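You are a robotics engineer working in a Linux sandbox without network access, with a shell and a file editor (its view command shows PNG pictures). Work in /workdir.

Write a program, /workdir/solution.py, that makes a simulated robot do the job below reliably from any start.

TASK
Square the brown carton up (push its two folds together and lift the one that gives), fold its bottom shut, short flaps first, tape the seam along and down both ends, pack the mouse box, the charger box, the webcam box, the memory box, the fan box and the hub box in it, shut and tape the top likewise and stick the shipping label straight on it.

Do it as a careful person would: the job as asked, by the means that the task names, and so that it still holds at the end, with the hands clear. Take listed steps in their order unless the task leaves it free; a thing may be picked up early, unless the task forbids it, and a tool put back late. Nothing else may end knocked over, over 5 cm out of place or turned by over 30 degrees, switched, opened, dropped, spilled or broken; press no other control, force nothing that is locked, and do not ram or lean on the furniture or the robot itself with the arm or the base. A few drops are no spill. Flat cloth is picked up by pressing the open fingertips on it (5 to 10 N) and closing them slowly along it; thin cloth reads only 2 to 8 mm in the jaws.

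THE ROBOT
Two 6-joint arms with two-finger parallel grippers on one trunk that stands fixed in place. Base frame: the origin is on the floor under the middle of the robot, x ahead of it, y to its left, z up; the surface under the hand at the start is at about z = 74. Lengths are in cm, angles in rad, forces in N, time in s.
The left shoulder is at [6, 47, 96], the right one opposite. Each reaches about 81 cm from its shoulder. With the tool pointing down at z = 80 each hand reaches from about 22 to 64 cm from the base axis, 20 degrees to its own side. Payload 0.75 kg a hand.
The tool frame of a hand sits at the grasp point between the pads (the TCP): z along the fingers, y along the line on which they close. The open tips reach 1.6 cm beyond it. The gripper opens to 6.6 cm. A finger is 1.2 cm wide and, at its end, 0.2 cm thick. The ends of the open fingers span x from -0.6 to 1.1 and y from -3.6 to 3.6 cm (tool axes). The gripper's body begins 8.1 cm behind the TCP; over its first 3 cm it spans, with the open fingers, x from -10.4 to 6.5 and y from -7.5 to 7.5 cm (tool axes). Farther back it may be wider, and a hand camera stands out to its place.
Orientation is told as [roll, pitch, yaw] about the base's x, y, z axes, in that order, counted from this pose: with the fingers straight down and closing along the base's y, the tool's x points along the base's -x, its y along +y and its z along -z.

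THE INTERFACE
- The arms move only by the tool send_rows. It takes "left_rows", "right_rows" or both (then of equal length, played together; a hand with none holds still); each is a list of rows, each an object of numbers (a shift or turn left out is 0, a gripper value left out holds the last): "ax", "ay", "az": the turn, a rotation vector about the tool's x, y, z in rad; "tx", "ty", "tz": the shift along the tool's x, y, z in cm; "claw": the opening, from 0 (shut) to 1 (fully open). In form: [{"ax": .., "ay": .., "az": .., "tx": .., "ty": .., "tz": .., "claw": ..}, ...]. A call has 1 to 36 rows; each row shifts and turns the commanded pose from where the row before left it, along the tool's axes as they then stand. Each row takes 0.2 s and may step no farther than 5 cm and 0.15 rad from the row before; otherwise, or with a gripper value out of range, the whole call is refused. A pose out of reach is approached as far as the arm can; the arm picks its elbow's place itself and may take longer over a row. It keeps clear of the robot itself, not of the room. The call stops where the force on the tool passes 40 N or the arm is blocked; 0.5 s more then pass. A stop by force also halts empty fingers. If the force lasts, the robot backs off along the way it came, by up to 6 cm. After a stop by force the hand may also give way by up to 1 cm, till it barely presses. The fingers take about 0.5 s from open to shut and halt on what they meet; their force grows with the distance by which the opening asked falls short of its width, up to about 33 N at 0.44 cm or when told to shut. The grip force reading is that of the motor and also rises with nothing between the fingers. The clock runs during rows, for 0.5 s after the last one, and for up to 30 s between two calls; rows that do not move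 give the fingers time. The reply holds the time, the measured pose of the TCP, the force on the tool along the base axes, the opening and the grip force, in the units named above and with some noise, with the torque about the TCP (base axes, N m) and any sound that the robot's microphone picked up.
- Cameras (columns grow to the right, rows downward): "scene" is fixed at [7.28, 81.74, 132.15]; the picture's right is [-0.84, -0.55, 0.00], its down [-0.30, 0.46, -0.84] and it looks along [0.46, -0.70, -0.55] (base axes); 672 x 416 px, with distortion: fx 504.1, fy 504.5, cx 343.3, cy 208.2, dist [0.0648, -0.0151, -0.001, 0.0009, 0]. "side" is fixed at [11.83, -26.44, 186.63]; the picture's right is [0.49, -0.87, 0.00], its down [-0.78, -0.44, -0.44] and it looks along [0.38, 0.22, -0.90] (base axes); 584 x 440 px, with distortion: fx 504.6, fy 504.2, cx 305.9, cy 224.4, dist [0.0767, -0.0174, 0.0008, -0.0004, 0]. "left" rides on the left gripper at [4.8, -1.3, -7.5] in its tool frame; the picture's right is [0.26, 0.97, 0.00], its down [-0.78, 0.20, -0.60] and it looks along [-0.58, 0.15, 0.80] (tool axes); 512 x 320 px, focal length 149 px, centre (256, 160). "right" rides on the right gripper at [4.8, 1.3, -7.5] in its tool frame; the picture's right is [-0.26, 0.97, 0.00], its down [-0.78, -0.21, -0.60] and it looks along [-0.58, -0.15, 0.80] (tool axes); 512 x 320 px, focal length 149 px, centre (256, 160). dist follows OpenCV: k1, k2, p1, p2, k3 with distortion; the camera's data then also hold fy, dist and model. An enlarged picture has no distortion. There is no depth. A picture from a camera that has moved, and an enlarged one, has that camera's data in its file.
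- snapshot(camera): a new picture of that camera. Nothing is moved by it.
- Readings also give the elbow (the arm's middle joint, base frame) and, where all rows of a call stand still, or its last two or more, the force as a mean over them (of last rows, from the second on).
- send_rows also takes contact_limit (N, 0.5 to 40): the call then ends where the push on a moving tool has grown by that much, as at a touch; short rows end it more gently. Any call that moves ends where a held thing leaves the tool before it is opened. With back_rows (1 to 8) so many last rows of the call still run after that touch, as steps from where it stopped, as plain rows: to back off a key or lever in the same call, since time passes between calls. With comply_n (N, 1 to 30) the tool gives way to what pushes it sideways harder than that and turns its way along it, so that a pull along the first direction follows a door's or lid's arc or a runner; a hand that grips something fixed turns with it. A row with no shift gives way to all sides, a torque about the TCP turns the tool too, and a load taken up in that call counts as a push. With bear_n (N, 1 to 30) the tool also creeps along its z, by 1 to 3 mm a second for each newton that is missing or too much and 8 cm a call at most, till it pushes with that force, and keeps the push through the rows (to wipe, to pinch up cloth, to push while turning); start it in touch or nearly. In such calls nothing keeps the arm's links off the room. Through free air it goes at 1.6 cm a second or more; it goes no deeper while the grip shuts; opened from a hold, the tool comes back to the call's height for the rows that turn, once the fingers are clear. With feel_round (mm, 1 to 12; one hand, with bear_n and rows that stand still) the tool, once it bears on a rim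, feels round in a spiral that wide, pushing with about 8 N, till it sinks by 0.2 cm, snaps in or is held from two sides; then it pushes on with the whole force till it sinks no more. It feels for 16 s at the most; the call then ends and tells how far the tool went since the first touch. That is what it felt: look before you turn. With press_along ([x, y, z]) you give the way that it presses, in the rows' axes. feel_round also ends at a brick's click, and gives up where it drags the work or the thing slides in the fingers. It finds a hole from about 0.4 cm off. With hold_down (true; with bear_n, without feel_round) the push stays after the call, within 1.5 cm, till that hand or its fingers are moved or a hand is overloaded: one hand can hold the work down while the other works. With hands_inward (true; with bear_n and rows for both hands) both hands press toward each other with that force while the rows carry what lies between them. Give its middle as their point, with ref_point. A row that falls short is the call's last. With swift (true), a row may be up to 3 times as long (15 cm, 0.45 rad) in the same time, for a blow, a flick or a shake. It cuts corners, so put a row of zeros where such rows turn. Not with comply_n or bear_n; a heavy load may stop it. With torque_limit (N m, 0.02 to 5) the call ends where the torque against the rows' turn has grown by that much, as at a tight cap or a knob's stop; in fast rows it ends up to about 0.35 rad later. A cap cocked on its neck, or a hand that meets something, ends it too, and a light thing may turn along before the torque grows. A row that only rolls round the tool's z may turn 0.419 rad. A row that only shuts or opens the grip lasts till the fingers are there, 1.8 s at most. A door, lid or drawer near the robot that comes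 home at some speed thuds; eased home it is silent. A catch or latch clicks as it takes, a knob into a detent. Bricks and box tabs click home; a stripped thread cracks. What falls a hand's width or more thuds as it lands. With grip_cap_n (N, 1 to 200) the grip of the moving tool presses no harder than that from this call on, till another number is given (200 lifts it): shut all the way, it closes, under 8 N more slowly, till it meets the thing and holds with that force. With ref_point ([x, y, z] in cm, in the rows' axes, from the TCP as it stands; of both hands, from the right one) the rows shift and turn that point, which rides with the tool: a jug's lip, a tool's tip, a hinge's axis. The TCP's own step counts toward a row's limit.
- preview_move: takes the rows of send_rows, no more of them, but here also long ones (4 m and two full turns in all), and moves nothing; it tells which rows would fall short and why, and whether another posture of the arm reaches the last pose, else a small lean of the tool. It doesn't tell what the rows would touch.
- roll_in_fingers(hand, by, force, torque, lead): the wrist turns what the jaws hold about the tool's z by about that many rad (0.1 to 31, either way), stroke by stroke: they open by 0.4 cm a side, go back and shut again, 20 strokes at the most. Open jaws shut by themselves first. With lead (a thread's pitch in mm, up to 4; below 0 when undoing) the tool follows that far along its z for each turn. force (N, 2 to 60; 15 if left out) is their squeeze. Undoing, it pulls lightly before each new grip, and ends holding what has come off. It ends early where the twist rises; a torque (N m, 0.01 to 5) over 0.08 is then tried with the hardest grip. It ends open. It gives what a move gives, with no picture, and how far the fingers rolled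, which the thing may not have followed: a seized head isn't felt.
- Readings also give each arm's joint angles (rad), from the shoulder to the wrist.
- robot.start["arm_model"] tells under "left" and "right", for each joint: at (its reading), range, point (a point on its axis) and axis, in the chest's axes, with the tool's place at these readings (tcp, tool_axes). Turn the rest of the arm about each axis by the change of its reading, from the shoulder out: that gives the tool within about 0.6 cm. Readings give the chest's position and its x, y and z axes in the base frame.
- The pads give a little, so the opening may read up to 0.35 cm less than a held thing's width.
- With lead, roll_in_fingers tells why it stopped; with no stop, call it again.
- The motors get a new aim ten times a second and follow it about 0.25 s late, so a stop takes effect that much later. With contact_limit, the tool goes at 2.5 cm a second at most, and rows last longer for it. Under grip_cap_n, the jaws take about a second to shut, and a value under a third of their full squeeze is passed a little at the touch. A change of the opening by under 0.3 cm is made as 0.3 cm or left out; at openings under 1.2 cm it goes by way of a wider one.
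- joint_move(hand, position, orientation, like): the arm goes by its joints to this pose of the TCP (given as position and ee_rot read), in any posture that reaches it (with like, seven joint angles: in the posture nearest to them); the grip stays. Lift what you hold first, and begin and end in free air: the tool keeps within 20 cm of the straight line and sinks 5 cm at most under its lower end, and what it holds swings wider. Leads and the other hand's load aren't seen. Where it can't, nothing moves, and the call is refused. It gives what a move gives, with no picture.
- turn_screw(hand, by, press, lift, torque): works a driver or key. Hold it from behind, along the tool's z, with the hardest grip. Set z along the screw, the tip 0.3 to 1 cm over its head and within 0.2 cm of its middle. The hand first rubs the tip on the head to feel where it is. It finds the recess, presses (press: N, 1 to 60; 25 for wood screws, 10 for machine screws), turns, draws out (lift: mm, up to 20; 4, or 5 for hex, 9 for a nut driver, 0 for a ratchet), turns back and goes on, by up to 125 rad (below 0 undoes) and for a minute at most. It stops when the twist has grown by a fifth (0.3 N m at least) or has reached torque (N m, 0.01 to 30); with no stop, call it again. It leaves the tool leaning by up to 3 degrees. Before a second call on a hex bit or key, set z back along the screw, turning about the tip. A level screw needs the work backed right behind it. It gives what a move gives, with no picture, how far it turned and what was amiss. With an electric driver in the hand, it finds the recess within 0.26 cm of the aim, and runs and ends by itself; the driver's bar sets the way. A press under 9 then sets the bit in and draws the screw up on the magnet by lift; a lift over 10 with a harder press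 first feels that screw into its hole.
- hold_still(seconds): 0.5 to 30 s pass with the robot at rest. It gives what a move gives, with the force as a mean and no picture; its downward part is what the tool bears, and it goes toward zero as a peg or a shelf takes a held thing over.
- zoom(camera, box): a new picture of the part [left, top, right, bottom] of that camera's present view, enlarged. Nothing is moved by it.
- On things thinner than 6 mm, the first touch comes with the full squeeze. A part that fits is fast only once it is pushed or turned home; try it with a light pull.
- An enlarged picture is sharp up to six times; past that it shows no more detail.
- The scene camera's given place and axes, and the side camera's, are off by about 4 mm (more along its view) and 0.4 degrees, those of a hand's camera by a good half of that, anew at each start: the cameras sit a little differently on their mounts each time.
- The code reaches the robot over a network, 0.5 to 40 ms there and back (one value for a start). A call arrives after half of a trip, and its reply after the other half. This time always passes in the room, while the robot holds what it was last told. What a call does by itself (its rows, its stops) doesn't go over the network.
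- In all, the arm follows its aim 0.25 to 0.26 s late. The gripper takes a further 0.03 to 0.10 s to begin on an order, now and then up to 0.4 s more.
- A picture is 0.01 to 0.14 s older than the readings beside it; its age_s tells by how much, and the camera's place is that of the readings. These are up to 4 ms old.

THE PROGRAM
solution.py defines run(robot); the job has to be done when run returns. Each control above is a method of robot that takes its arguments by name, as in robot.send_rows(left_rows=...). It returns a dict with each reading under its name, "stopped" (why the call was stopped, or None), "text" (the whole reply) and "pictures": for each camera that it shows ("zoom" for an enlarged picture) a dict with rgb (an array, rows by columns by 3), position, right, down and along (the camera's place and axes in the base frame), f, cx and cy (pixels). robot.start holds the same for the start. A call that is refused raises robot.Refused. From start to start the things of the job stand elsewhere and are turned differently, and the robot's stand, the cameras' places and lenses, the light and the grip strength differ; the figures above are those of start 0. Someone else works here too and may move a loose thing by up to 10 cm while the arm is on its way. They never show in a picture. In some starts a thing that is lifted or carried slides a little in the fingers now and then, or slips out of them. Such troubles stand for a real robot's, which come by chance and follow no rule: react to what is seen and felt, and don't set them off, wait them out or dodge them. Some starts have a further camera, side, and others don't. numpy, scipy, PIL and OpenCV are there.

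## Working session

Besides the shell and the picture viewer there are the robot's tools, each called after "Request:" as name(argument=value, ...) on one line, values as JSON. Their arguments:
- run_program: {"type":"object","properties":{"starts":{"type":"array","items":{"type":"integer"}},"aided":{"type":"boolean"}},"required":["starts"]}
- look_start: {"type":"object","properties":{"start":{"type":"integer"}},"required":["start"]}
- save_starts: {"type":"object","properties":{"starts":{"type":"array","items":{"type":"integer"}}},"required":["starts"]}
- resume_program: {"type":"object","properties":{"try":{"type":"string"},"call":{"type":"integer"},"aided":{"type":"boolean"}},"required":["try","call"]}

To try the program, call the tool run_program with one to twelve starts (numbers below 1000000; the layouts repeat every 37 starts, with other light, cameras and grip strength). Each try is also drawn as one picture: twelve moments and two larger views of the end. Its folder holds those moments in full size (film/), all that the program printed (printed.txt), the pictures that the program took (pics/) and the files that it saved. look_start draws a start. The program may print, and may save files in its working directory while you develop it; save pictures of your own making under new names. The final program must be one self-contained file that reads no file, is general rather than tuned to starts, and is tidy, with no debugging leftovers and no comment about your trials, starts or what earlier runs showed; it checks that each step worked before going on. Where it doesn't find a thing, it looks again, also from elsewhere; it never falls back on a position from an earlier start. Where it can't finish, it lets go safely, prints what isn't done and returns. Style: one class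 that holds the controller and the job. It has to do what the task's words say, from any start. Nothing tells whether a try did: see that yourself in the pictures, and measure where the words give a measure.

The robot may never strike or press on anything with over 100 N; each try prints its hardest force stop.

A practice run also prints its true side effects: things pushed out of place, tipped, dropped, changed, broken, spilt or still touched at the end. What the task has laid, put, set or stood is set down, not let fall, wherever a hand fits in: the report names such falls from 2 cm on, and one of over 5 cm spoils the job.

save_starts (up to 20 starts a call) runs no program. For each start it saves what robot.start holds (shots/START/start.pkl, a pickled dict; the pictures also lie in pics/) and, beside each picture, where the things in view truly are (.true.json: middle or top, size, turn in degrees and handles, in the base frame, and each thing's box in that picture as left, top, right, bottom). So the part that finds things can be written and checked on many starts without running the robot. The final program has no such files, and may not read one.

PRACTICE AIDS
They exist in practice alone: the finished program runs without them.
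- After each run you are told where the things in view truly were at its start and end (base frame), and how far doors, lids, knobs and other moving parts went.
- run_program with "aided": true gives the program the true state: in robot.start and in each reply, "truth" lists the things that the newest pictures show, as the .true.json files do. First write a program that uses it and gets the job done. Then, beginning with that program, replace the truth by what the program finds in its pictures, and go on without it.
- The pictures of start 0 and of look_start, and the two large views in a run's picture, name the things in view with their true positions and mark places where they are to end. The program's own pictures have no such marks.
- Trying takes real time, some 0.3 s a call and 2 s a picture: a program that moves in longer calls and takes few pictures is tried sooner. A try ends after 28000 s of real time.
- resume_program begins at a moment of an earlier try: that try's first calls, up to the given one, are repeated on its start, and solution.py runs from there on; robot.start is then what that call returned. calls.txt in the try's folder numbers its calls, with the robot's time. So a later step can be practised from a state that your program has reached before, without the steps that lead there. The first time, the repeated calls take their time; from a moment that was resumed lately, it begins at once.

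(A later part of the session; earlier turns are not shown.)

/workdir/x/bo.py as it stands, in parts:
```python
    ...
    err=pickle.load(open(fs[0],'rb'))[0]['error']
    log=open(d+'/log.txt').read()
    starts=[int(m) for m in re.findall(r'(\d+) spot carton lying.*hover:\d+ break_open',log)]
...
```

Request:
run_program(starts=[312,313,314,315,316,317,318,319,320,321,322,323], aided=true)

```text
start 312: the program ran to its end; ended at 1184 s after 813 calls; force stops 0; side effects: none; picture: runs/116_start312/film.png
truly, at the start (base frame, cm): brown carton middle [43.0, 13.0, 74.2], turned -90.0 degrees; mouse box middle [56.6, 30.5, 75.9], turned -157.0 degrees; brown carton inside top [38.5, 13.0, 82.3], turned -90.0 degrees; charger box middle [33.8, 48.8, 75.7], turned 165.0 degrees; webcam box middle [44.8, 39.6, 76.3], turned 4.0 degrees; memory box middle [50.3, 49.8, 75.0], turned -117.0 degrees; fan box middle [36.1, 37.4, 75.2], turned -172.0 degrees; hub box middle [61.4, 16.2, 75.2], turned 112.0 degrees; shipping label middle [53.5, -37.5, 81.5], turned -90.0 degrees; brown carton back bottom flap middle [33.9, -3.0, 75.1], turned to 0.0 degrees (shut 90.0, open 0.0); brown carton right bottom flap middle [34.3, -6.0, 74.5], turned to -0.0 degrees (shut 90.0, open 0.0); brown carton back wall middle [43.0, -3.0, 75.1], turned to 178.0 degrees (shut 90.0, open 0.0); brown carton front bottom flap middle [33.9, 13.0, 74.2], turned to 0.0 degrees (shut 90.0, open 0.0); brown carton right wall middle [43.0, -6.0, 74.5], turned to 2.0 degrees (shut 90.0, open 0.0); brown carton left bottom flap middle [34.3, 16.0, 74.8], turned to 0.0 degrees (shut 90.0, open 0.0); brown carton left wall middle [43.0, 16.0, 74.8], turned to 2.0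 degrees (shut 90.0, open 0.0)
truly, at the end (base frame, cm): brown carton middle [38.0, -13.0, 79.2], turned 179.0 degrees; mouse box middle [38.1, -7.2, 76.2], turned -1.0 degrees; brown carton inside top [38.1, -4.8, 74.8], turned 179.0 degrees; charger box middle [38.4, -7.4, 79.8], turned 179.0 degrees; webcam box middle [38.7, 0.2, 76.8], turned -92.0 degrees; memory box middle [31.9, -6.2, 75.7], turned -1.0 degrees; fan box middle [45.1, -9.3, 75.9], turned -1.0 degrees; hub box middle [44.1, -1.8, 75.9], turned 177.0 degrees; shipping label middle [38.4, -8.7, 84.5], turned -90.0 degrees; label feeder middle [56.1, -37.5, 77.7], turned -90.0 degrees
truly, parts that move: brown carton back bottom flap turns from 90 (shut) to 0 (open) degrees: 0 at the start, -2.6 to 90.3 on the way, 90 at the end; brown carton right bottom flap turns from 90 (shut) to 0 (open) degrees: -0 at the start, -0 to 140.8 on the way, 89.7 at the end; brown carton back wall turns from 90 (shut) to 0 (open) degrees: 178 at the start, 45 to 178 on the way, 89.2 at the end; brown carton front bottom flap turns from 90 (shut) to 0 (open) degrees: 0 at the start, -0.8 to 90.3 on the way, 90 at the end; brown carton right wall turns from 90 (shut) to 0 (open) degrees: 2 at the start, 2 to 135 on the way, 90.8 at the end; brown carton left bottom flap turns from 90 (shut) to 0 (open) degrees: 0 at the start, 0 to 143.4 on the way, 89.7 at the end; brown carton left wall turns from 90 (shut) to 0 (open) degrees: 2 at the start, 2 to 99.6 on the way, 90.8 at the end; brown carton left top flap turns from 90 (shut) to 0 (open) degrees: 0 at the start, 0 to 146 on the way, 89.9 at the end

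start 313: the program ran to its end; ended at 1253 s after 905 calls; force stops 0; side effects: none; picture: runs/116_start313/film.png
truly, at the start (base frame, cm): brown carton middle [38.0, 1.4, 74.2], turned -70.0 degrees; mouse box middle [41.7, 23.3, 75.9], turned 121.0 degrees; brown carton inside top [33.8, -0.1, 82.3], turned -70.0 degrees; charger box middle [51.3, 36.1, 75.7], turned -39.0 degrees; webcam box middle [57.0, 5.4, 76.3], turned -175.0 degrees; memory box middle [59.5, 19.9, 75.0], turned -35.0 degrees; fan box middle [73.7, 28.0, 75.2], turned 95.0 degrees; hub box middle [61.5, 42.3, 75.2], turned -169.0 degrees; shipping label middle [57.7, -50.2, 81.5], turned -95.0 degrees; brown carton front bottom flap middle [29.4, -1.6, 74.2], turned to 0.0 degrees (shut 90.0, open 0.0); brown carton left bottom flap middle [28.8, 1.3, 74.8], turned to 0.0 degrees (shut 90.0, open 0.0); brown carton back bottom flap middle [34.8, -16.7, 75.1], turned to 0.0 degrees (shut 90.0, open 0.0); brown carton left wall middle [37.0, 4.3, 74.8], turned to 2.0 degrees (shut 90.0, open 0.0); brown carton back wall middle [43.4, -13.6, 75.1], turned to 178.0 degrees (shut 90.0, open 0.0); brown carton front top flap middle [46.6, 4.5, 74.2], turned to 0.0 degrees (shut 90.0, open 0.0); brown carton left top flap middle [45.3, 7.2, 74.8], turned to 0.0 degrees (shut 90.0, open 0.0)
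truly, at the end (base frame, cm): brown carton middle [36.2, -12.0, 79.2], turned 174.0 degrees; mouse box middle [36.6, -6.9, 76.2], turned 174.0 degrees; brown carton inside top [37.0, -3.9, 74.8], turned 174.0 degrees; charger box middle [37.0, -6.4, 79.8], turned -6.0 degrees; webcam box middle [37.7, 1.4, 77.0], turned 83.0 degrees; memory box middle [30.5, -4.9, 75.7], turned -5.0 degrees; fan box middle [43.5, -8.2, 75.9], turned 176.0 degrees; hub box middle [43.4, -1.3, 75.9], turned -6.0 degrees; shipping label middle [36.9, -7.6, 84.5], turned -93.0 degrees; red tape gun middle [44.2, -33.9, 76.9], turned 3.0 degrees; label feeder middle [60.3, -50.4, 77.7], turned -95.0 degrees
truly, parts that move: brown carton front bottom flap turns from 90 (shut) to 0 (open) degrees: 0 at the start, -1 to 90.3 on the way, 90 at the end; brown carton left bottom flap turns from 90 (shut) to 0 (open) degrees: 0 at the start, 0 to 142.1 on the way, 89.7 at the end; brown carton back bottom flap turns from 90 (shut) to 0 (open) degrees: 0 at the start, -2.6 to 90.3 on the way, 90 at the end; brown carton left wall turns from 90 (shut) to 0 (open) degrees: 2 at the start, 2 to 99 on the way, 90.7 at the end; brown carton back wall turns from 90 (shut) to 0 (open) degrees: 178 at the start, 45 to 178 on the way, 89.3 at the end; brown carton front top flap turns from 90 (shut) to 0 (open) degrees: 0 at the start, -154.4 to 90.3 on the way, 90.2 at the end; brown carton left top flap turns from 90 (shut) to 0 (open) degrees: 0 at the start, 0 to 144.7 on the way, 89.9 at the end; brown carton back top flap turns from 90 (shut) to 0 (open) degrees: 0 at the start, -150.3 to 90.3 on the way, 90.2 at the end
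Trouble: the arm stopped short (stopped in row 5 (right hand): the held thing left the tool; the commanded pose is now the measured one)

start 314: the program ran to its end; ended at 1264 s after 884 calls; force stops 0; side effects: none; picture: runs/116_start314/film.png
truly, at the start (base frame, cm): brown carton middle [39.7, 4.2, 74.2], turned -82.0 degrees; mouse box middle [33.6, 25.1, 75.9], turned -134.0 degrees; brown carton inside top [35.2, 3.5, 82.3], turned -82.0 degrees; charger box middle [67.0, 28.7, 75.7], turned 20.0 degrees; webcam box middle [54.6, 21.1, 76.3], turned 82.0 degrees; memory box middle [36.2, 38.2, 75.0], turned 90.0 degrees; fan box middle [52.5, 29.7, 75.2], turned 177.0 degrees; hub box middle [44.5, 24.7, 75.2], turned 158.0 degrees; shipping label middle [54.1, -50.1, 81.5], turned -54.0 degrees; brown carton back bottom flap middle [32.8, -12.9, 75.1], turned to 0.0 degrees (shut 90.0, open 0.0); brown carton back wall middle [41.9, -11.7, 75.1], turned to 178.0 degrees (shut 90.0, open 0.0); brown carton front bottom flap middle [30.6, 2.9, 74.2], turned to 0.0 degrees (shut 90.0, open 0.0); brown carton back top flap middle [50.9, -10.4, 75.1], turned to 0.0 degrees (shut 90.0, open 0.0); brown carton left bottom flap middle [30.6, 5.9, 74.8], turned to 0.0 degrees (shut 90.0, open 0.0); brown carton left wall middle [39.2, 7.2, 74.8], turned to 2.0 degrees (shut 90.0, open 0.0); red tape gun middle [43.5, -30.7, 76.9], turned 4.0 degrees
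truly, at the end (base frame, cm): brown carton middle [37.5, -13.3, 79.2], turned 179.0 degrees; mouse box middle [37.7, -7.9, 76.2], turned -1.0 degrees; brown carton inside top [37.6, -5.1, 74.8], turned 179.0 degrees; charger box middle [37.6, -7.6, 79.8], turned 179.0 degrees; webcam box middle [38.2, 0.1, 76.8], turned -92.0 degrees; memory box middle [31.5, -6.4, 75.7], turned -179.0 degrees; fan box middle [44.5, -8.9, 75.9], turned 0.0 degrees; hub box middle [43.7, -2.2, 75.9], turned -6.0 degrees; shipping label middle [37.8, -9.1, 84.5], turned -91.0 degrees; label feeder middle [56.2, -48.6, 77.7], turned -54.0 degrees; red tape gun middle [43.3, -30.7, 76.9], turned 5.0 degrees
truly, parts that move: brown carton back bottom flap turns from 90 (shut) to 0 (open) degrees: 0 at the start, -3.1 to 90.3 on the way, 90 at the end; brown carton back wall turns from 90 (shut) to 0 (open) degrees: 178 at the start, 45 to 178 on the way, 89.3 at the end; brown carton front bottom flap turns from 90 (shut) to 0 (open) degrees: 0 at the start, -0.5 to 90.3 on the way, 90 at the end; brown carton back top flap turns from 90 (shut) to 0 (open) degrees: 0 at the start, -151.8 to 90.3 on the way, 90.1 at the end; brown carton left bottom flap turns from 90 (shut) to 0 (open) degrees: 0 at the start, 0 to 141.6 on the way, 89.7 at the end; brown carton left wall turns from 90 (shut) to 0 (open) degrees: 2 at the start, 2 to 97.7 on the way, 90.7 at the end; brown carton left top flap turns from 90 (shut) to 0 (open) degrees: 0 at the start, 0 to 145.6 on the way, 89.9 at the end; brown carton front top flap turns from 90 (shut) to 0 (open) degrees: 0 at the start, -152.7 to 90.3 on the way, 90.2 at the end

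start 315: the program ran to its end; ended at 1223 s after 842 calls; force stops 0; side effects: none; picture: runs/116_start315/film.png
truly, at the start (base frame, cm): brown carton middle [29.0, 15.2, 74.2], turned -82.0 degrees; mouse box middle [58.6, 12.4, 75.9], turned 23.0 degrees; brown carton inside top [24.6, 14.6, 82.3], turned -82.0 degrees; charger box middle [38.5, 45.0, 75.7], turned 37.0 degrees; webcam box middle [52.2, -2.4, 76.3], turned -170.0 degrees; memory box middle [55.6, 53.1, 75.0], turned -70.0 degrees; fan box middle [41.4, 32.0, 75.2], turned 136.0 degrees; hub box middle [58.3, 42.4, 75.2], turned -130.0 degrees; shipping label middle [43.7, -37.6, 81.5], turned -109.0 degrees; brown carton back wall middle [31.1, -0.7, 75.1], turned to 178.0 degrees (shut 90.0, open 0.0); brown carton back bottom flap middle [22.1, -1.9, 75.1], turned to 0.0 degrees (shut 90.0, open 0.0); brown carton back top flap middle [40.2, 0.5, 75.1], turned to 0.0 degrees (shut 90.0, open 0.0); brown carton front bottom flap middle [19.9, 14.0, 74.2], turned to 0.0 degrees (shut 90.0, open 0.0); brown carton left wall middle [28.6, 18.2, 74.8], turned to 2.0 degrees (shut 90.0, open 0.0); brown carton left bottom flap middle [19.9, 17.0, 74.8], turned to 0.0 degrees (shut 90.0, open 0.0); brown carton front top flap middle [38.1, 16.4, 74.2], turned to 0.0 degrees (shut 90.0, open 0.0)
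truly, at the end (base frame, cm): brown carton middle [37.1, -12.0, 79.2], turned 177.0 degrees; mouse box middle [37.4, -6.8, 76.2], turned 177.0 degrees; brown carton inside top [37.5, -3.8, 74.8], turned 177.0 degrees; charger box middle [37.5, -6.3, 79.8], turned 177.0 degrees; webcam box middle [38.1, 1.4, 77.0], turned 85.0 degrees; memory box middle [30.8, -5.0, 75.7], turned -4.0 degrees; fan box middle [44.1, -8.2, 75.9], turned -94.0 degrees; hub box middle [43.5, -1.0, 75.9], turned -1.0 degrees; shipping label middle [37.4, -8.0, 84.5], turned -92.0 degrees; label feeder middle [46.2, -38.4, 77.7], turned -109.0 degrees
truly, parts that move: brown carton back wall turns from 90 (shut) to 0 (open) degrees: 178 at the start, 45 to 178 on the way, 89.3 at the end; brown carton back bottom flap turns from 90 (shut) to 0 (open) degrees: 0 at the start, -2.5 to 90.3 on the way, 90 at the end; brown carton back top flap turns from 90 (shut) to 0 (open) degrees: 0 at the start, -151.8 to 90.3 on the way, 90.2 at the end; brown carton front bottom flap turns from 90 (shut) to 0 (open) degrees: 0 at the start, -1 to 90.3 on the way, 90 at the end; brown carton left wall turns from 90 (shut) to 0 (open) degrees: 2 at the start, 2 to 98 on the way, 90.7 at the end; brown carton left bottom flap turns from 90 (shut) to 0 (open) degrees: 0 at the start, 0 to 141.7 on the way, 89.7 at the end; brown carton front top flap turns from 90 (shut) to 0 (open) degrees: 0 at the start, -151.9 to 90.3 on the way, 90.2 at the end; brown carton left top flap turns from 90 (shut) to 0 (open) degrees: 0 at the start, 0 to 146.1 on the way, 89.9 at the end
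Trouble: the arm stopped short (stopped in row 1 (left hand): the held thing left the tool; the commanded pose is now the measured one)

start 316: the program ran to its end; ended at 1272 s after 875 calls; force stops 0; side effects: none; picture: runs/116_start316/film.png
truly, at the start (base frame, cm): mouse box middle [31.9, 41.3, 75.9], turned -144.0 degrees; brown carton inside top [40.2, 19.1, 82.3], turned -95.0 degrees; charger box middle [34.3, 55.1, 75.7], turned -114.0 degrees; webcam box middle [65.0, 35.7, 76.3], turned 151.0 degrees; memory box middle [52.9, 51.4, 75.0], turned -70.0 degrees; fan box middle [48.2, 37.6, 75.2], turned 77.0 degrees; hub box middle [63.6, 14.7, 75.2], turned -59.0 degrees; shipping label middle [47.0, -41.0, 81.5], turned -63.0 degrees; brown carton back bottom flap middle [34.1, 3.6, 75.1], turned to 0.0 degrees (shut 90.0, open 0.0); brown carton right bottom flap middle [34.2, 0.5, 74.5], turned to -0.0 degrees (shut 90.0, open 0.0); brown carton back wall middle [43.2, 2.8, 75.1], turned to 178.0 degrees (shut 90.0, open 0.0); brown carton right wall middle [43.0, -0.3, 74.5], turned to 2.0 degrees (shut 90.0, open 0.0); brown carton front bottom flap middle [35.5, 19.5, 74.2], turned to 0.0 degrees (shut 90.0, open 0.0); brown carton left bottom flap middle [36.2, 22.5, 74.8], turned to 0.0 degrees (shut 90.0, open 0.0); brown carton back top flap middle [52.3, 2.0, 75.1], turned to 0.0 degrees (shut 90.0, open 0.0); brown carton right top flap middle [51.7, -1.0, 74.5], turned to -0.0 degrees (shut 90.0, open 0.0)
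truly, at the end (base frame, cm): brown carton middle [37.2, -11.3, 79.2], turned -180.0 degrees; mouse box middle [37.5, -5.9, 76.2], turned -1.0 degrees; brown carton inside top [37.1, -3.1, 74.8], turned -180.0 degrees; charger box middle [37.4, -5.5, 79.8], turned -2.0 degrees; webcam box middle [37.5, 2.1, 77.0], turned 87.0 degrees; memory box middle [30.7, -4.4, 75.7], turned 0.0 degrees; fan box middle [44.7, -7.0, 75.9], turned 90.0 degrees; hub box middle [43.2, 0.6, 75.9], turned -2.0 degrees; shipping label middle [37.5, -7.2, 84.5], turned -89.0 degrees; label feeder middle [49.3, -39.8, 77.7], turned -63.0 degrees
truly, parts that move: brown carton back bottom flap turns from 90 (shut) to 0 (open) degrees: 0 at the start, -2.4 to 90.3 on the way, 90 at the end; brown carton right bottom flap turns from 90 (shut) to 0 (open) degrees: -0 at the start, -0 to 142.8 on the way, 89.7 at the end; brown carton back wall turns from 90 (shut) to 0 (open) degrees: 178 at the start, 45 to 178 on the way, 87.8 at the end; brown carton right wall turns from 90 (shut) to 0 (open) degrees: 2 at the start, 2 to 135 on the way, 92.2 at the end; brown carton front bottom flap turns from 90 (shut) to 0 (open) degrees: 0 at the start, -1.3 to 90.3 on the way, 90 at the end; brown carton left bottom flap turns from 90 (shut) to 0 (open) degrees: 0 at the start, 0 to 141.8 on the way, 89.7 at the end; brown carton back top flap turns from 90 (shut) to 0 (open) degrees: 0 at the start, -150.6 to 90.3 on the way, 90.2 at the end; brown carton right top flap turns from 90 (shut) to 0 (open) degrees: -0 at the start, -0 to 150.3 on the way, 91.1 at the end
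Trouble: the right hand is held up

start 317: the program ran to its end; ended at 1377 s after 921 calls; force stops 0; side effects: none; picture: runs/116_start317/film.png
truly, at the start (base frame, cm): brown carton middle [41.9, 10.7, 74.2], turned -77.0 degrees; mouse box middle [39.5, 31.9, 75.9], turned -16.0 degrees; brown carton inside top [37.5, 9.7, 82.3], turned -77.0 degrees; charger box middle [38.0, 44.1, 75.7], turned -176.0 degrees; webcam box middle [62.2, 36.6, 76.3], turned -172.0 degrees; memory box middle [57.4, 47.3, 75.0], turned -39.0 degrees; fan box middle [30.2, 32.5, 75.2], turned 97.0 degrees; hub box middle [57.3, 20.4, 75.2], turned -128.0 degrees; shipping label middle [62.7, -38.5, 81.5], turned -101.0 degrees; brown carton back bottom flap middle [36.5, -6.9, 75.1], turned to 0.0 degrees (shut 90.0, open 0.0); brown carton front bottom flap middle [33.0, 8.7, 74.2], turned to 0.0 degrees (shut 90.0, open 0.0); brown carton left bottom flap middle [32.7, 11.7, 74.8], turned to 0.0 degrees (shut 90.0, open 0.0); brown carton right bottom flap middle [37.6, -9.7, 74.5], turned to -0.0 degrees (shut 90.0, open 0.0); brown carton left top flap middle [49.7, 15.6, 74.8], turned to 0.0 degrees (shut 90.0, open 0.0); brown carton left wall middle [41.2, 13.7, 74.8], turned to 2.0 degrees (shut 90.0, open 0.0); brown carton back wall middle [45.4, -4.8, 75.1], turned to 178.0 degrees (shut 90.0, open 0.0)
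truly, at the end (base frame, cm): brown carton middle [38.0, -12.6, 79.2], turned 180.0 degrees; mouse box middle [38.1, -7.5, 76.2], turned 179.0 degrees; brown carton inside top [38.1, -4.4, 74.8], turned 180.0 degrees; charger box middle [38.1, -7.0, 79.8], turned -1.0 degrees; webcam box middle [38.6, 0.9, 77.0], turned 87.0 degrees; memory box middle [32.0, -6.0, 75.7], turned -2.0 degrees; fan box middle [45.0, -8.6, 75.9], turned 88.0 degrees; hub box middle [44.0, -1.2, 75.9], turned -3.0 degrees; shipping label middle [38.4, -8.4, 84.5], turned -90.0 degrees
truly, parts that move: brown carton back bottom flap turns from 90 (shut) to 0 (open) degrees: 0 at the start, -3.3 to 90.3 on the way, 90 at the end; brown carton front bottom flap turns from 90 (shut) to 0 (open) degrees: 0 at the start, -1 to 90.3 on the way, 90 at the end; brown carton left bottom flap turns from 90 (shut) to 0 (open) degrees: 0 at the start, 0 to 143.2 on the way, 89.7 at the end; brown carton right bottom flap turns from 90 (shut) to 0 (open) degrees: -0 at the start, -0 to 141.4 on the way, 89.7 at the end; brown carton left top flap turns from 90 (shut) to 0 (open) degrees: 0 at the start, 0 to 145.7 on the way, 89.9 at the end; brown carton left wall turns from 90 (shut) to 0 (open) degrees: 2 at the start, 2 to 100.3 on the way, 90.4 at the end; brown carton back wall turns from 90 (shut) to 0 (open) degrees: 178 at the start, 45 to 178 on the way, 89.7 at the end; brown carton back top flap turns from 90 (shut) to 0 (open) degrees: 0 at the start, -150.9 to 90.3 on the way, 90.2 at the end
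Trouble: the arm stopped short (stopped in row 15 (left hand): the held thing left the tool; the commanded pose is now the measured one)
Trouble: the fan box does not lie flat
Trouble: the fan box does not lie flat

start 318: the program ran to its end; ended at 1253 s after 888 calls; force stops 0; side effects: none; picture: runs/116_start318/film.png
truly, at the start (base frame, cm): mouse box middle [38.1, 36.1, 75.9], turned -75.0 degrees; brown carton inside top [38.5, -2.0, 82.3], turned -90.0 degrees; charger box middle [31.3, 15.4, 75.7], turned 94.0 degrees; webcam box middle [64.8, 10.8, 76.3], turned -74.0 degrees; memory box middle [55.9, 32.7, 75.0], turned -70.0 degrees; fan box middle [50.2, 18.0, 75.2], turned -156.0 degrees; hub box middle [63.0, 23.4, 75.2], turned -169.0 degrees; shipping label middle [53.5, -52.5, 81.5], turned -90.0 degrees; brown carton back bottom flap middle [33.9, -18.0, 75.1], turned to 0.0 degrees (shut 90.0, open 0.0); brown carton front bottom flap middle [33.9, -2.0, 74.2], turned to 0.0 degrees (shut 90.0, open 0.0); brown carton left bottom flap middle [34.3, 1.0, 74.8], turned to 0.0 degrees (shut 90.0, open 0.0); brown carton right bottom flap middle [34.3, -21.0, 74.5], turned to -0.0 degrees (shut 90.0, open 0.0); brown carton back wall middle [43.0, -18.0, 75.1], turned to 178.0 degrees (shut 90.0, open 0.0); brown carton left wall middle [43.0, 1.0, 74.8], turned to 2.0 degrees (shut 90.0, open 0.0); brown carton right wall middle [43.0, -21.0, 74.5], turned to 2.0 degrees (shut 90.0, open 0.0); brown carton left top flap middle [51.7, 1.0, 74.8], turned to 0.0 degrees (shut 90.0, open 0.0)
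truly, at the end (base frame, cm): brown carton middle [37.4, -13.4, 79.2], turned 179.0 degrees; mouse box middle [37.5, -8.0, 76.2], turned -1.0 degrees; brown carton inside top [37.5, -5.2, 74.8], turned 179.0 degrees; charger box middle [37.5, -7.6, 79.8], turned -1.0 degrees; webcam box middle [37.8, 0.2, 77.0], turned 88.0 degrees; memory box middle [31.4, -6.6, 75.7], turned 1.0 degrees; fan box middle [44.1, -9.2, 75.9], turned 179.0 degrees; hub box middle [43.2, -1.9, 75.9], turned -6.0 degrees; shipping label middle [37.3, -9.4, 84.5], turned -90.0 degrees; red tape gun middle [44.8, -37.6, 76.9], turned 0.0 degrees; label feeder middle [56.1, -52.5, 77.7], turned -90.0 degrees
truly, parts that move: brown carton back bottom flap turns from 90 (shut) to 0 (open) degrees: 0 at the start, -3.4 to 90.3 on the way, 90 at the end; brown carton front bottom flap turns from 90 (shut) to 0 (open) degrees: 0 at the start, -1.1 to 90.3 on the way, 90 at the end; brown carton left bottom flap turns from 90 (shut) to 0 (open) degrees: 0 at the start, 0 to 141.9 on the way, 89.7 at the end; brown carton right bottom flap turns from 90 (shut) to 0 (open) degrees: -0 at the start, -0 to 141.3 on the way, 89.7 at the end; brown carton back wall turns from 90 (shut) to 0 (open) degrees: 178 at the start, 45 to 178 on the way, 89.9 at the end; brown carton left wall turns from 90 (shut) to 0 (open) degrees: 2 at the start, 2 to 98.7 on the way, 90.1 at the end; brown carton right wall turns from 90 (shut) to 0 (open) degrees: 2 at the start, 2 to 135 on the way, 90.1 at the end; brown carton left top flap turns from 90 (shut) to 0 (open) degrees: 0 at the start, 0 to 144.5 on the way, 89.9 at the end
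Trouble: a pose is out of reach

start 319: the program ran to its end; ended at 1309 s after 906 calls; force stops 1, the hardest at 40 N; side effects: none; picture: runs/116_start319/film.png
truly, at the start (base frame, cm): mouse box middle [36.3, 25.4, 75.9], turned -112.0 degrees; brown carton inside top [28.7, 3.6, 82.3], turned -71.0 degrees; charger box middle [30.2, 39.8, 75.7], turned -144.0 degrees; webcam box middle [51.9, 42.7, 76.3], turned -151.0 degrees; memory box middle [63.7, 35.4, 75.0], turned 159.0 degrees; fan box middle [58.0, 16.7, 75.2], turned 65.0 degrees; hub box middle [48.3, 20.9, 75.2], turned -58.0 degrees; shipping label middle [54.4, -45.6, 81.5], turned -67.0 degrees; brown carton left top flap middle [40.2, 10.7, 74.8], turned to 0.0 degrees (shut 90.0, open 0.0); brown carton left wall middle [32.0, 7.9, 74.8], turned to 2.0 degrees (shut 90.0, open 0.0); brown carton front top flap middle [41.6, 8.0, 74.2], turned to 0.0 degrees (shut 90.0, open 0.0); brown carton back bottom flap middle [29.5, -13.0, 75.1], turned to 0.0 degrees (shut 90.0, open 0.0); brown carton front bottom flap middle [24.3, 2.1, 74.2], turned to 0.0 degrees (shut 90.0, open 0.0); brown carton back wall middle [38.2, -10.1, 75.1], turned to 178.0 degrees (shut 90.0, open 0.0); brown carton left bottom flap middle [23.7, 5.0, 74.8], turned to 0.0 degrees (shut 90.0, open 0.0); brown carton right bottom flap middle [30.9, -15.8, 74.5], turned to -0.0 degrees (shut 90.0, open 0.0)
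truly, at the end (base frame, cm): brown carton middle [36.6, -13.8, 79.2], turned 179.0 degrees; mouse box middle [36.6, -8.6, 76.2], turned -2.0 degrees; brown carton inside top [36.8, -5.6, 74.8], turned 179.0 degrees; charger box middle [36.8, -8.1, 79.8], turned -2.0 degrees; webcam box middle [37.1, -0.5, 77.0], turned 87.0 degrees; memory box middle [30.6, -7.3, 75.7], turned 178.0 degrees; fan box middle [44.1, -10.0, 75.9], turned 89.0 degrees; hub box middle [42.9, -2.4, 75.9], turned -3.0 degrees; shipping label middle [37.1, -9.3, 84.5], turned -89.0 degrees; label feeder middle [56.9, -44.6, 77.7], turned -67.0 degrees; red tape gun middle [43.3, -25.5, 76.9], turned 3.0 degrees
truly, parts that move: brown carton left top flap turns from 90 (shut) to 0 (open) degrees: 0 at the start, 0 to 144.6 on the way, 89.9 at the end; brown carton left wall turns from 90 (shut) to 0 (open) degrees: 2 at the start, 2 to 97.1 on the way, 91.2 at the end; brown carton front top flap turns from 90 (shut) to 0 (open) degrees: 0 at the start, -152.8 to 90.3 on the way, 90.2 at the end; brown carton back bottom flap turns from 90 (shut) to 0 (open) degrees: 0 at the start, -2.4 to 90.3 on the way, 90 at the end; brown carton front bottom flap turns from 90 (shut) to 0 (open) degrees: 0 at the start, -0.8 to 90.3 on the way, 90 at the end; brown carton back wall turns from 90 (shut) to 0 (open) degrees: 178 at the start, 45 to 178 on the way, 88.9 at the end; brown carton left bottom flap turns from 90 (shut) to 0 (open) degrees: 0 at the start, -0.3 to 142.3 on the way, 89.7 at the end; brown carton right bottom flap turns from 90 (shut) to 0 (open) degrees: -0 at the start, -0.1 to 141.9 on the way, 89.7 at the end
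Trouble: the arm stopped short (stopped in row 20 (right hand): the force on the tool passed its limit at 40 N (the readings are from after the stop); the commanded pose is now the measured one)

start 320: the program ran to its end; ended at 1177 s after 793 calls; force stops 0; side effects: none; picture: runs/116_start320/film.png
truly, at the start (base frame, cm): brown carton middle [43.0, 11.5, 74.2], turned -75.0 degrees; mouse box middle [39.5, 38.6, 75.9], turned -145.0 degrees; brown carton inside top [38.6, 10.4, 82.3], turned -75.0 degrees; charger box middle [58.5, 39.7, 75.7], turned 105.0 degrees; webcam box middle [53.5, 31.7, 76.3], turned -97.0 degrees; memory box middle [58.6, 53.3, 75.0], turned -112.0 degrees; fan box middle [33.8, 50.3, 75.2], turned 13.0 degrees; hub box middle [44.3, 51.2, 75.2], turned -122.0 degrees; shipping label middle [51.9, -41.0, 81.5], turned -76.0 degrees; brown carton back bottom flap middle [38.1, -6.2, 75.1], turned to 0.0 degrees (shut 90.0, open 0.0); brown carton front bottom flap middle [34.1, 9.2, 74.2], turned to 0.0 degrees (shut 90.0, open 0.0); brown carton left bottom flap middle [33.7, 12.3, 74.8], turned to 0.0 degrees (shut 90.0, open 0.0); brown carton right bottom flap middle [39.3, -9.0, 74.5], turned to -0.0 degrees (shut 90.0, open 0.0); brown carton back wall middle [47.0, -3.9, 75.1], turned to 178.0 degrees (shut 90.0, open 0.0); brown carton left wall middle [42.2, 14.5, 74.8], turned to 2.0 degrees (shut 90.0, open 0.0); brown carton back top flap middle [55.8, -1.6, 75.1], turned to 0.0 degrees (shut 90.0, open 0.0)
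truly, at the end (base frame, cm): brown carton middle [37.3, -13.4, 79.2], turned 179.0 degrees; mouse box middle [37.5, -8.5, 76.2], turned -1.0 degrees; brown carton inside top [37.5, -5.3, 74.8], turned 179.0 degrees; charger box middle [37.7, -7.8, 79.8], turned 178.0 degrees; webcam box middle [38.1, 0.0, 77.0], turned 87.0 degrees; memory box middle [31.2, -6.6, 75.7], turned -2.0 degrees; fan box middle [44.5, -9.3, 75.9], turned 178.0 degrees; hub box middle [43.4, -2.1, 75.9], turned -2.0 degrees; shipping label middle [37.8, -9.5, 84.5], turned -91.0 degrees; label feeder middle [54.5, -40.3, 77.7], turned -76.0 degrees
truly, parts that move: brown carton back bottom flap turns from 90 (shut) to 0 (open) degrees: 0 at the start, -2.5 to 90.3 on the way, 90 at the end; brown carton front bottom flap turns from 90 (shut) to 0 (open) degrees: 0 at the start, -1.2 to 90.3 on the way, 90 at the end; brown carton left bottom flap turns from 90 (shut) to 0 (open) degrees: 0 at the start, 0 to 142.1 on the way, 89.7 at the end; brown carton right bottom flap turns from 90 (shut) to 0 (open) degrees: -0 at the start, -0 to 141.7 on the way, 89.7 at the end; brown carton back wall turns from 90 (shut) to 0 (open) degrees: 178 at the start, 45 to 178 on the way, 88.7 at the end; brown carton left wall turns from 90 (shut) to 0 (open) degrees: 2 at the start, 2 to 98.2 on the way, 91.4 at the end; brown carton back top flap turns from 90 (shut) to 0 (open) degrees: 0 at the start, -151.9 to 90.3 on the way, 90.1 at the end; brown carton left top flap turns from 90 (shut) to 0 (open) degrees: 0 at the start, 0 to 144.3 on the way, 89.9 at the end

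start 321: the program ran to its end; ended at 1267 s after 880 calls; force stops 0; side effects: none; picture: runs/116_start321/film.png
truly, at the start (base frame, cm): mouse box middle [32.9, 21.8, 75.9], turned -117.0 degrees; brown carton inside top [44.1, 1.6, 82.3], turned -126.0 degrees; charger box middle [50.4, 19.6, 75.7], turned 179.0 degrees; webcam box middle [43.9, 42.6, 76.3], turned 122.0 degrees; memory box middle [49.4, 32.9, 75.0], turned 66.0 degrees; fan box middle [31.1, 32.1, 75.2], turned 94.0 degrees; hub box middle [68.3, 30.4, 75.2], turned 167.0 degrees; shipping label middle [59.0, -46.9, 81.5], turned -102.0 degrees; brown carton back bottom flap middle [30.9, -8.5, 75.1], turned to 0.0 degrees (shut 90.0, open 0.0); brown carton right bottom flap middle [29.4, -11.2, 74.5], turned to -0.0 degrees (shut 90.0, open 0.0); brown carton back wall middle [38.2, -14.0, 75.1], turned to 178.0 degrees (shut 90.0, open 0.0); brown carton front bottom flap middle [40.4, 4.3, 74.2], turned to 0.0 degrees (shut 90.0, open 0.0); brown carton left bottom flap middle [42.5, 6.5, 74.8], turned to 0.0 degrees (shut 90.0, open 0.0); brown carton back top flap middle [45.6, -19.4, 75.1], turned to 0.0 degrees (shut 90.0, open 0.0); brown carton left wall middle [49.5, 1.3, 74.8], turned to 2.0 degrees (shut 90.0, open 0.0); brown carton front top flap middle [55.1, -6.5, 74.2], turned to 0.0 degrees (shut 90.0, open 0.0)
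truly, at the end (base frame, cm): brown carton middle [36.9, -12.8, 79.2], turned 178.0 degrees; mouse box middle [37.1, -7.5, 76.2], turned -2.0 degrees; charger box middle [37.4, -7.1, 79.8], turned -2.0 degrees; webcam box middle [38.0, 0.7, 77.0], turned -94.0 degrees; memory box middle [31.1, -6.1, 75.7], turned 178.0 degrees; fan box middle [44.1, -8.7, 75.9], turned 178.0 degrees; hub box middle [43.4, -1.4, 75.9], turned 175.0 degrees; shipping label middle [37.4, -8.7, 84.5], turned -92.0 degrees; red tape gun middle [47.7, -30.5, 76.9], turned 3.0 degrees; label feeder middle [61.5, -47.4, 77.7], turned -102.0 degrees
truly, parts that move: brown carton back bottom flap turns from 90 (shut) to 0 (open) degrees: 0 at the start, -3.3 to 90.3 on the way, 90 at the end; brown carton right bottom flap turns from 90 (shut) to 0 (open) degrees: -0 at the start, -0 to 141.7 on the way, 89.7 at the end; brown carton back wall turns from 90 (shut) to 0 (open) degrees: 178 at the start, 45 to 178 on the way, 88.4 at the end; brown carton front bottom flap turns from 90 (shut) to 0 (open) degrees: 0 at the start, -0.1 to 90.3 on the way, 90 at the end; brown carton left bottom flap turns from 90 (shut) to 0 (open) degrees: 0 at the start, 0 to 143 on the way, 89.7 at the end; brown carton back top flap turns from 90 (shut) to 0 (open) degrees: 0 at the start, -150.8 to 90.3 on the way, 90.2 at the end; brown carton left wall turns from 90 (shut) to 0 (open) degrees: 2 at the start, 2 to 100.3 on the way, 91.6 at the end; brown carton front top flap turns from 90 (shut) to 0 (open) degrees: 0 at the start, -152.3 to 90.3 on the way, 90.2 at the end
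Trouble: the fan box has slid in the fingers

start 322: the program ran to its end; ended at 1240 s after 855 calls; force stops 0; side effects: none; picture: runs/116_start322/film.png
truly, at the start (base frame, cm): brown carton middle [48.0, 8.0, 74.2], turned -90.0 degrees; mouse box middle [39.6, 31.2, 75.9], turned 97.0 degrees; brown carton inside top [43.5, 8.0, 82.3], turned -90.0 degrees; charger box middle [41.8, 43.3, 75.7], turned -13.0 degrees; webcam box middle [55.9, 46.7, 76.3], turned 176.0 degrees; memory box middle [52.3, 27.0, 75.0], turned 103.0 degrees; fan box middle [62.3, 28.8, 75.2], turned 166.0 degrees; hub box middle [70.2, 32.9, 75.2], turned 1.0 degrees; shipping label middle [58.5, -42.5, 81.5], turned -90.0 degrees; brown carton left bottom flap middle [39.3, 11.0, 74.8], turned to 0.0 degrees (shut 90.0, open 0.0); brown carton left wall middle [48.0, 11.0, 74.8], turned to 2.0 degrees (shut 90.0, open 0.0); brown carton back bottom flap middle [38.9, -8.0, 75.1], turned to 0.0 degrees (shut 90.0, open 0.0); brown carton right bottom flap middle [39.3, -11.0, 74.5], turned to -0.0 degrees (shut 90.0, open 0.0); brown carton front bottom flap middle [38.9, 8.0, 74.2], turned to 0.0 degrees (shut 90.0, open 0.0); brown carton left top flap middle [56.7, 11.0, 74.8], turned to 0.0 degrees (shut 90.0, open 0.0); brown carton back wall middle [48.0, -8.0, 75.1], turned to 178.0 degrees (shut 90.0, open 0.0)
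truly, at the end (base frame, cm): brown carton middle [37.0, -12.4, 79.2], turned 179.0 degrees; mouse box middle [36.9, -7.3, 76.2], turned 180.0 degrees; brown carton inside top [37.1, -4.3, 74.8], turned 179.0 degrees; charger box middle [37.0, -6.8, 79.8], turned -1.0 degrees; webcam box middle [37.7, 1.0, 77.0], turned 87.0 degrees; memory box middle [31.0, -5.5, 75.7], turned 180.0 degrees; fan box middle [44.1, -8.0, 75.9], turned 180.0 degrees; hub box middle [42.9, -1.4, 75.9], turned 177.0 degrees; shipping label middle [37.1, -8.4, 84.5], turned -91.0 degrees
truly, parts that move: brown carton left bottom flap turns from 90 (shut) to 0 (open) degrees: 0 at the start, 0 to 143.9 on the way, 89.7 at the end; brown carton left wall turns from 90 (shut) to 0 (open) degrees: 2 at the start, 2 to 98.8 on the way, 90 at the end; brown carton back bottom flap turns from 90 (shut) to 0 (open) degrees: 0 at the start, -3.1 to 90.3 on the way, 90 at the end; brown carton right bottom flap turns from 90 (shut) to 0 (open) degrees: -0 at the start, -0 to 140.6 on the way, 89.7 at the end; brown carton front bottom flap turns from 90 (shut) to 0 (open) degrees: 0 at the start, -1.1 to 90.3 on the way, 90 at the end; brown carton left top flap turns from 90 (shut) to 0 (open) degrees: 0 at the start, 0 to 145.1 on the way, 89.9 at the end; brown carton back wall turns from 90 (shut) to 0 (open) degrees: 178 at the start, 45 to 178 on the way, 90 at the end; brown carton right wall turns from 90 (shut) to 0 (open) degrees: 2 at the start, 2 to 135 on the way, 90 at the end

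start 323: the program ran to its end; ended at 1235 s after 829 calls; force stops 0; side effects: none; picture: runs/116_start323/film.png
truly, at the start (base frame, cm): brown carton middle [48.2, 15.3, 74.2], turned -78.0 degrees; mouse box middle [43.1, 37.3, 75.9], turned -93.0 degrees; brown carton inside top [43.8, 14.4, 82.3], turned -78.0 degrees; charger box middle [50.4, 46.7, 75.7], turned 59.0 degrees; webcam box middle [46.0, 56.4, 76.3], turned 66.0 degrees; memory box middle [67.8, 45.5, 75.0], turned 128.0 degrees; fan box middle [59.8, 35.7, 75.2], turned 112.0 degrees; hub box middle [65.3, 21.3, 75.2], turned -141.0 degrees; shipping label middle [54.1, -37.0, 81.5], turned -103.0 degrees; brown carton back bottom flap middle [42.7, -2.3, 75.1], turned to 0.0 degrees (shut 90.0, open 0.0); brown carton right bottom flap middle [43.8, -5.1, 74.5], turned to -0.0 degrees (shut 90.0, open 0.0); brown carton front bottom flap middle [39.3, 13.3, 74.2], turned to 0.0 degrees (shut 90.0, open 0.0); brown carton left bottom flap middle [39.0, 16.4, 74.8], turned to 0.0 degrees (shut 90.0, open 0.0); brown carton back wall middle [51.6, -0.3, 75.1], turned to 178.0 degrees (shut 90.0, open 0.0); brown carton right wall middle [52.3, -3.3, 74.5], turned to 2.0 degrees (shut 90.0, open 0.0); brown carton left wall middle [47.5, 18.3, 74.8], turned to 2.0 degrees (shut 90.0, open 0.0)
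truly, at the end (base frame, cm): brown carton middle [37.2, -12.8, 79.2], turned 179.0 degrees; mouse box middle [37.3, -7.7, 76.2], turned -2.0 degrees; charger box middle [37.6, -7.2, 79.8], turned 179.0 degrees; webcam box middle [38.2, 0.6, 77.0], turned -95.0 degrees; memory box middle [30.9, -5.7, 75.7], turned 176.0 degrees; fan box middle [44.4, -8.5, 75.9], turned 177.0 degrees; hub box middle [43.5, -1.8, 75.9], turned -6.0 degrees; shipping label middle [37.7, -8.9, 84.5], turned -92.0 degrees; label feeder middle [56.6, -37.6, 77.7], turned -103.0 degrees
truly, parts that move: brown carton back bottom flap turns from 90 (shut) to 0 (open) degrees: 0 at the start, -3.3 to 90.3 on the way, 90 at the end; brown carton right bottom flap turns from 90 (shut) to 0 (open) degrees: -0 at the start, -0 to 142.8 on the way, 89.7 at the end; brown carton front bottom flap turns from 90 (shut) to 0 (open) degrees: 0 at the start, -1 to 90.3 on the way, 90 at the end; brown carton left bottom flap turns from 90 (shut) to 0 (open) degrees: 0 at the start, 0 to 143 on the way, 89.7 at the end; brown carton back wall turns from 90 (shut) to 0 (open) degrees: 178 at the start, 45 to 178 on the way, 88.6 at the end; brown carton right wall turns from 90 (shut) to 0 (open) degrees: 2 at the start, 2 to 135 on the way, 91.4 at the end; brown carton left wall turns from 90 (shut) to 0 (open) degrees: 2 at the start, 2 to 98.9 on the way, 91.4 at the end; brown carton left top flap turns from 90 (shut) to 0 (open) degrees: 0 at the start, 0 to 146.1 on the way, 89.9 at the end
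```

```bash
cd /workdir; tail -5 x/dryall.txt; for f in runs/116_start*/log.txt; do grep -H -E "ERROR" $f | sed -E 's/runs\/116_//; s/\/log.txt//; s/the readings are.*one\)/../; s/the commanded pose.*one\)/../' | cut -c1-270; done; W=170 H=125 python3 ver.py 116 312 313 314 315 316 317 318
```

```text
19 ok y0 21  break_open/l/webcam:0.0@1656
27 ok y0 15  break_open/l/mouse:0.4@1659
28 ok y0 17  bend_past_square/l/plat:0.5@1679
29 ok y0 15  lay_label/l/arm:0.2@2110
36 ok y0 9  peel_label/r/gun:-0.2@2090
start313:ERROR 16 753 RuntimeError('the arm stopped short (stopped in row 5 (right hand): the held thing left the tool; ..') ['tape_seam:2045', 'take_gun:1942', 'move_gun:1945', 'move:1062', 'heed:958']
start315:ERROR 1 152 RuntimeError('the arm stopped short (stopped in row 1 (left hand): the held thing left the tool; ..') ['make_room:1529', 'move_box:1521', 'set_box_down:1475', 'lower_box:1483', 'lower:1067', 'move:1062', 'heed:958']
start316:ERROR 5 282 RuntimeError('the right hand is held up') ['tape_seam:2045', 'take_gun:1941', 'grip_gun:1912', 'close_in:1281', 'settle:1018']
start317:ERROR 9 467 RuntimeError('the arm stopped short (stopped in row 15 (left hand): the held thing left the tool; ..') ['pack:1555', 'approach:1158', 'travel:1147', 'heed:958']
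start317:ERROR 9 491 RuntimeError('the fan box does not lie flat') ['pack:1550', 'take_box:1445', 'close_in:1279', 'hover:1271', 'find:1250']
start317:ERROR 9 510 RuntimeError('the fan box does not lie flat') ['pack:1550', 'take_box:1445', 'close_in:1279', 'hover:1271', 'find:1250']
start318:ERROR 1 146 RuntimeError('a pose is out of reach') ['make_room:1529', 'move_box:1520', 'take_box:1445', 'close_in:1279', 'hover:1270', 'approach:1157']
start319:ERROR 2 203 RuntimeError('the arm stopped short (stopped in row 20 (right hand): the force on the tool passed its limit at 40 N (..') ['square_up:1686', 'break_open:1657', 'move:1062', 'heed:958']
start321:ERROR 9 479 RuntimeError('the fan box has slid in the fingers') ['pack:1561']
```

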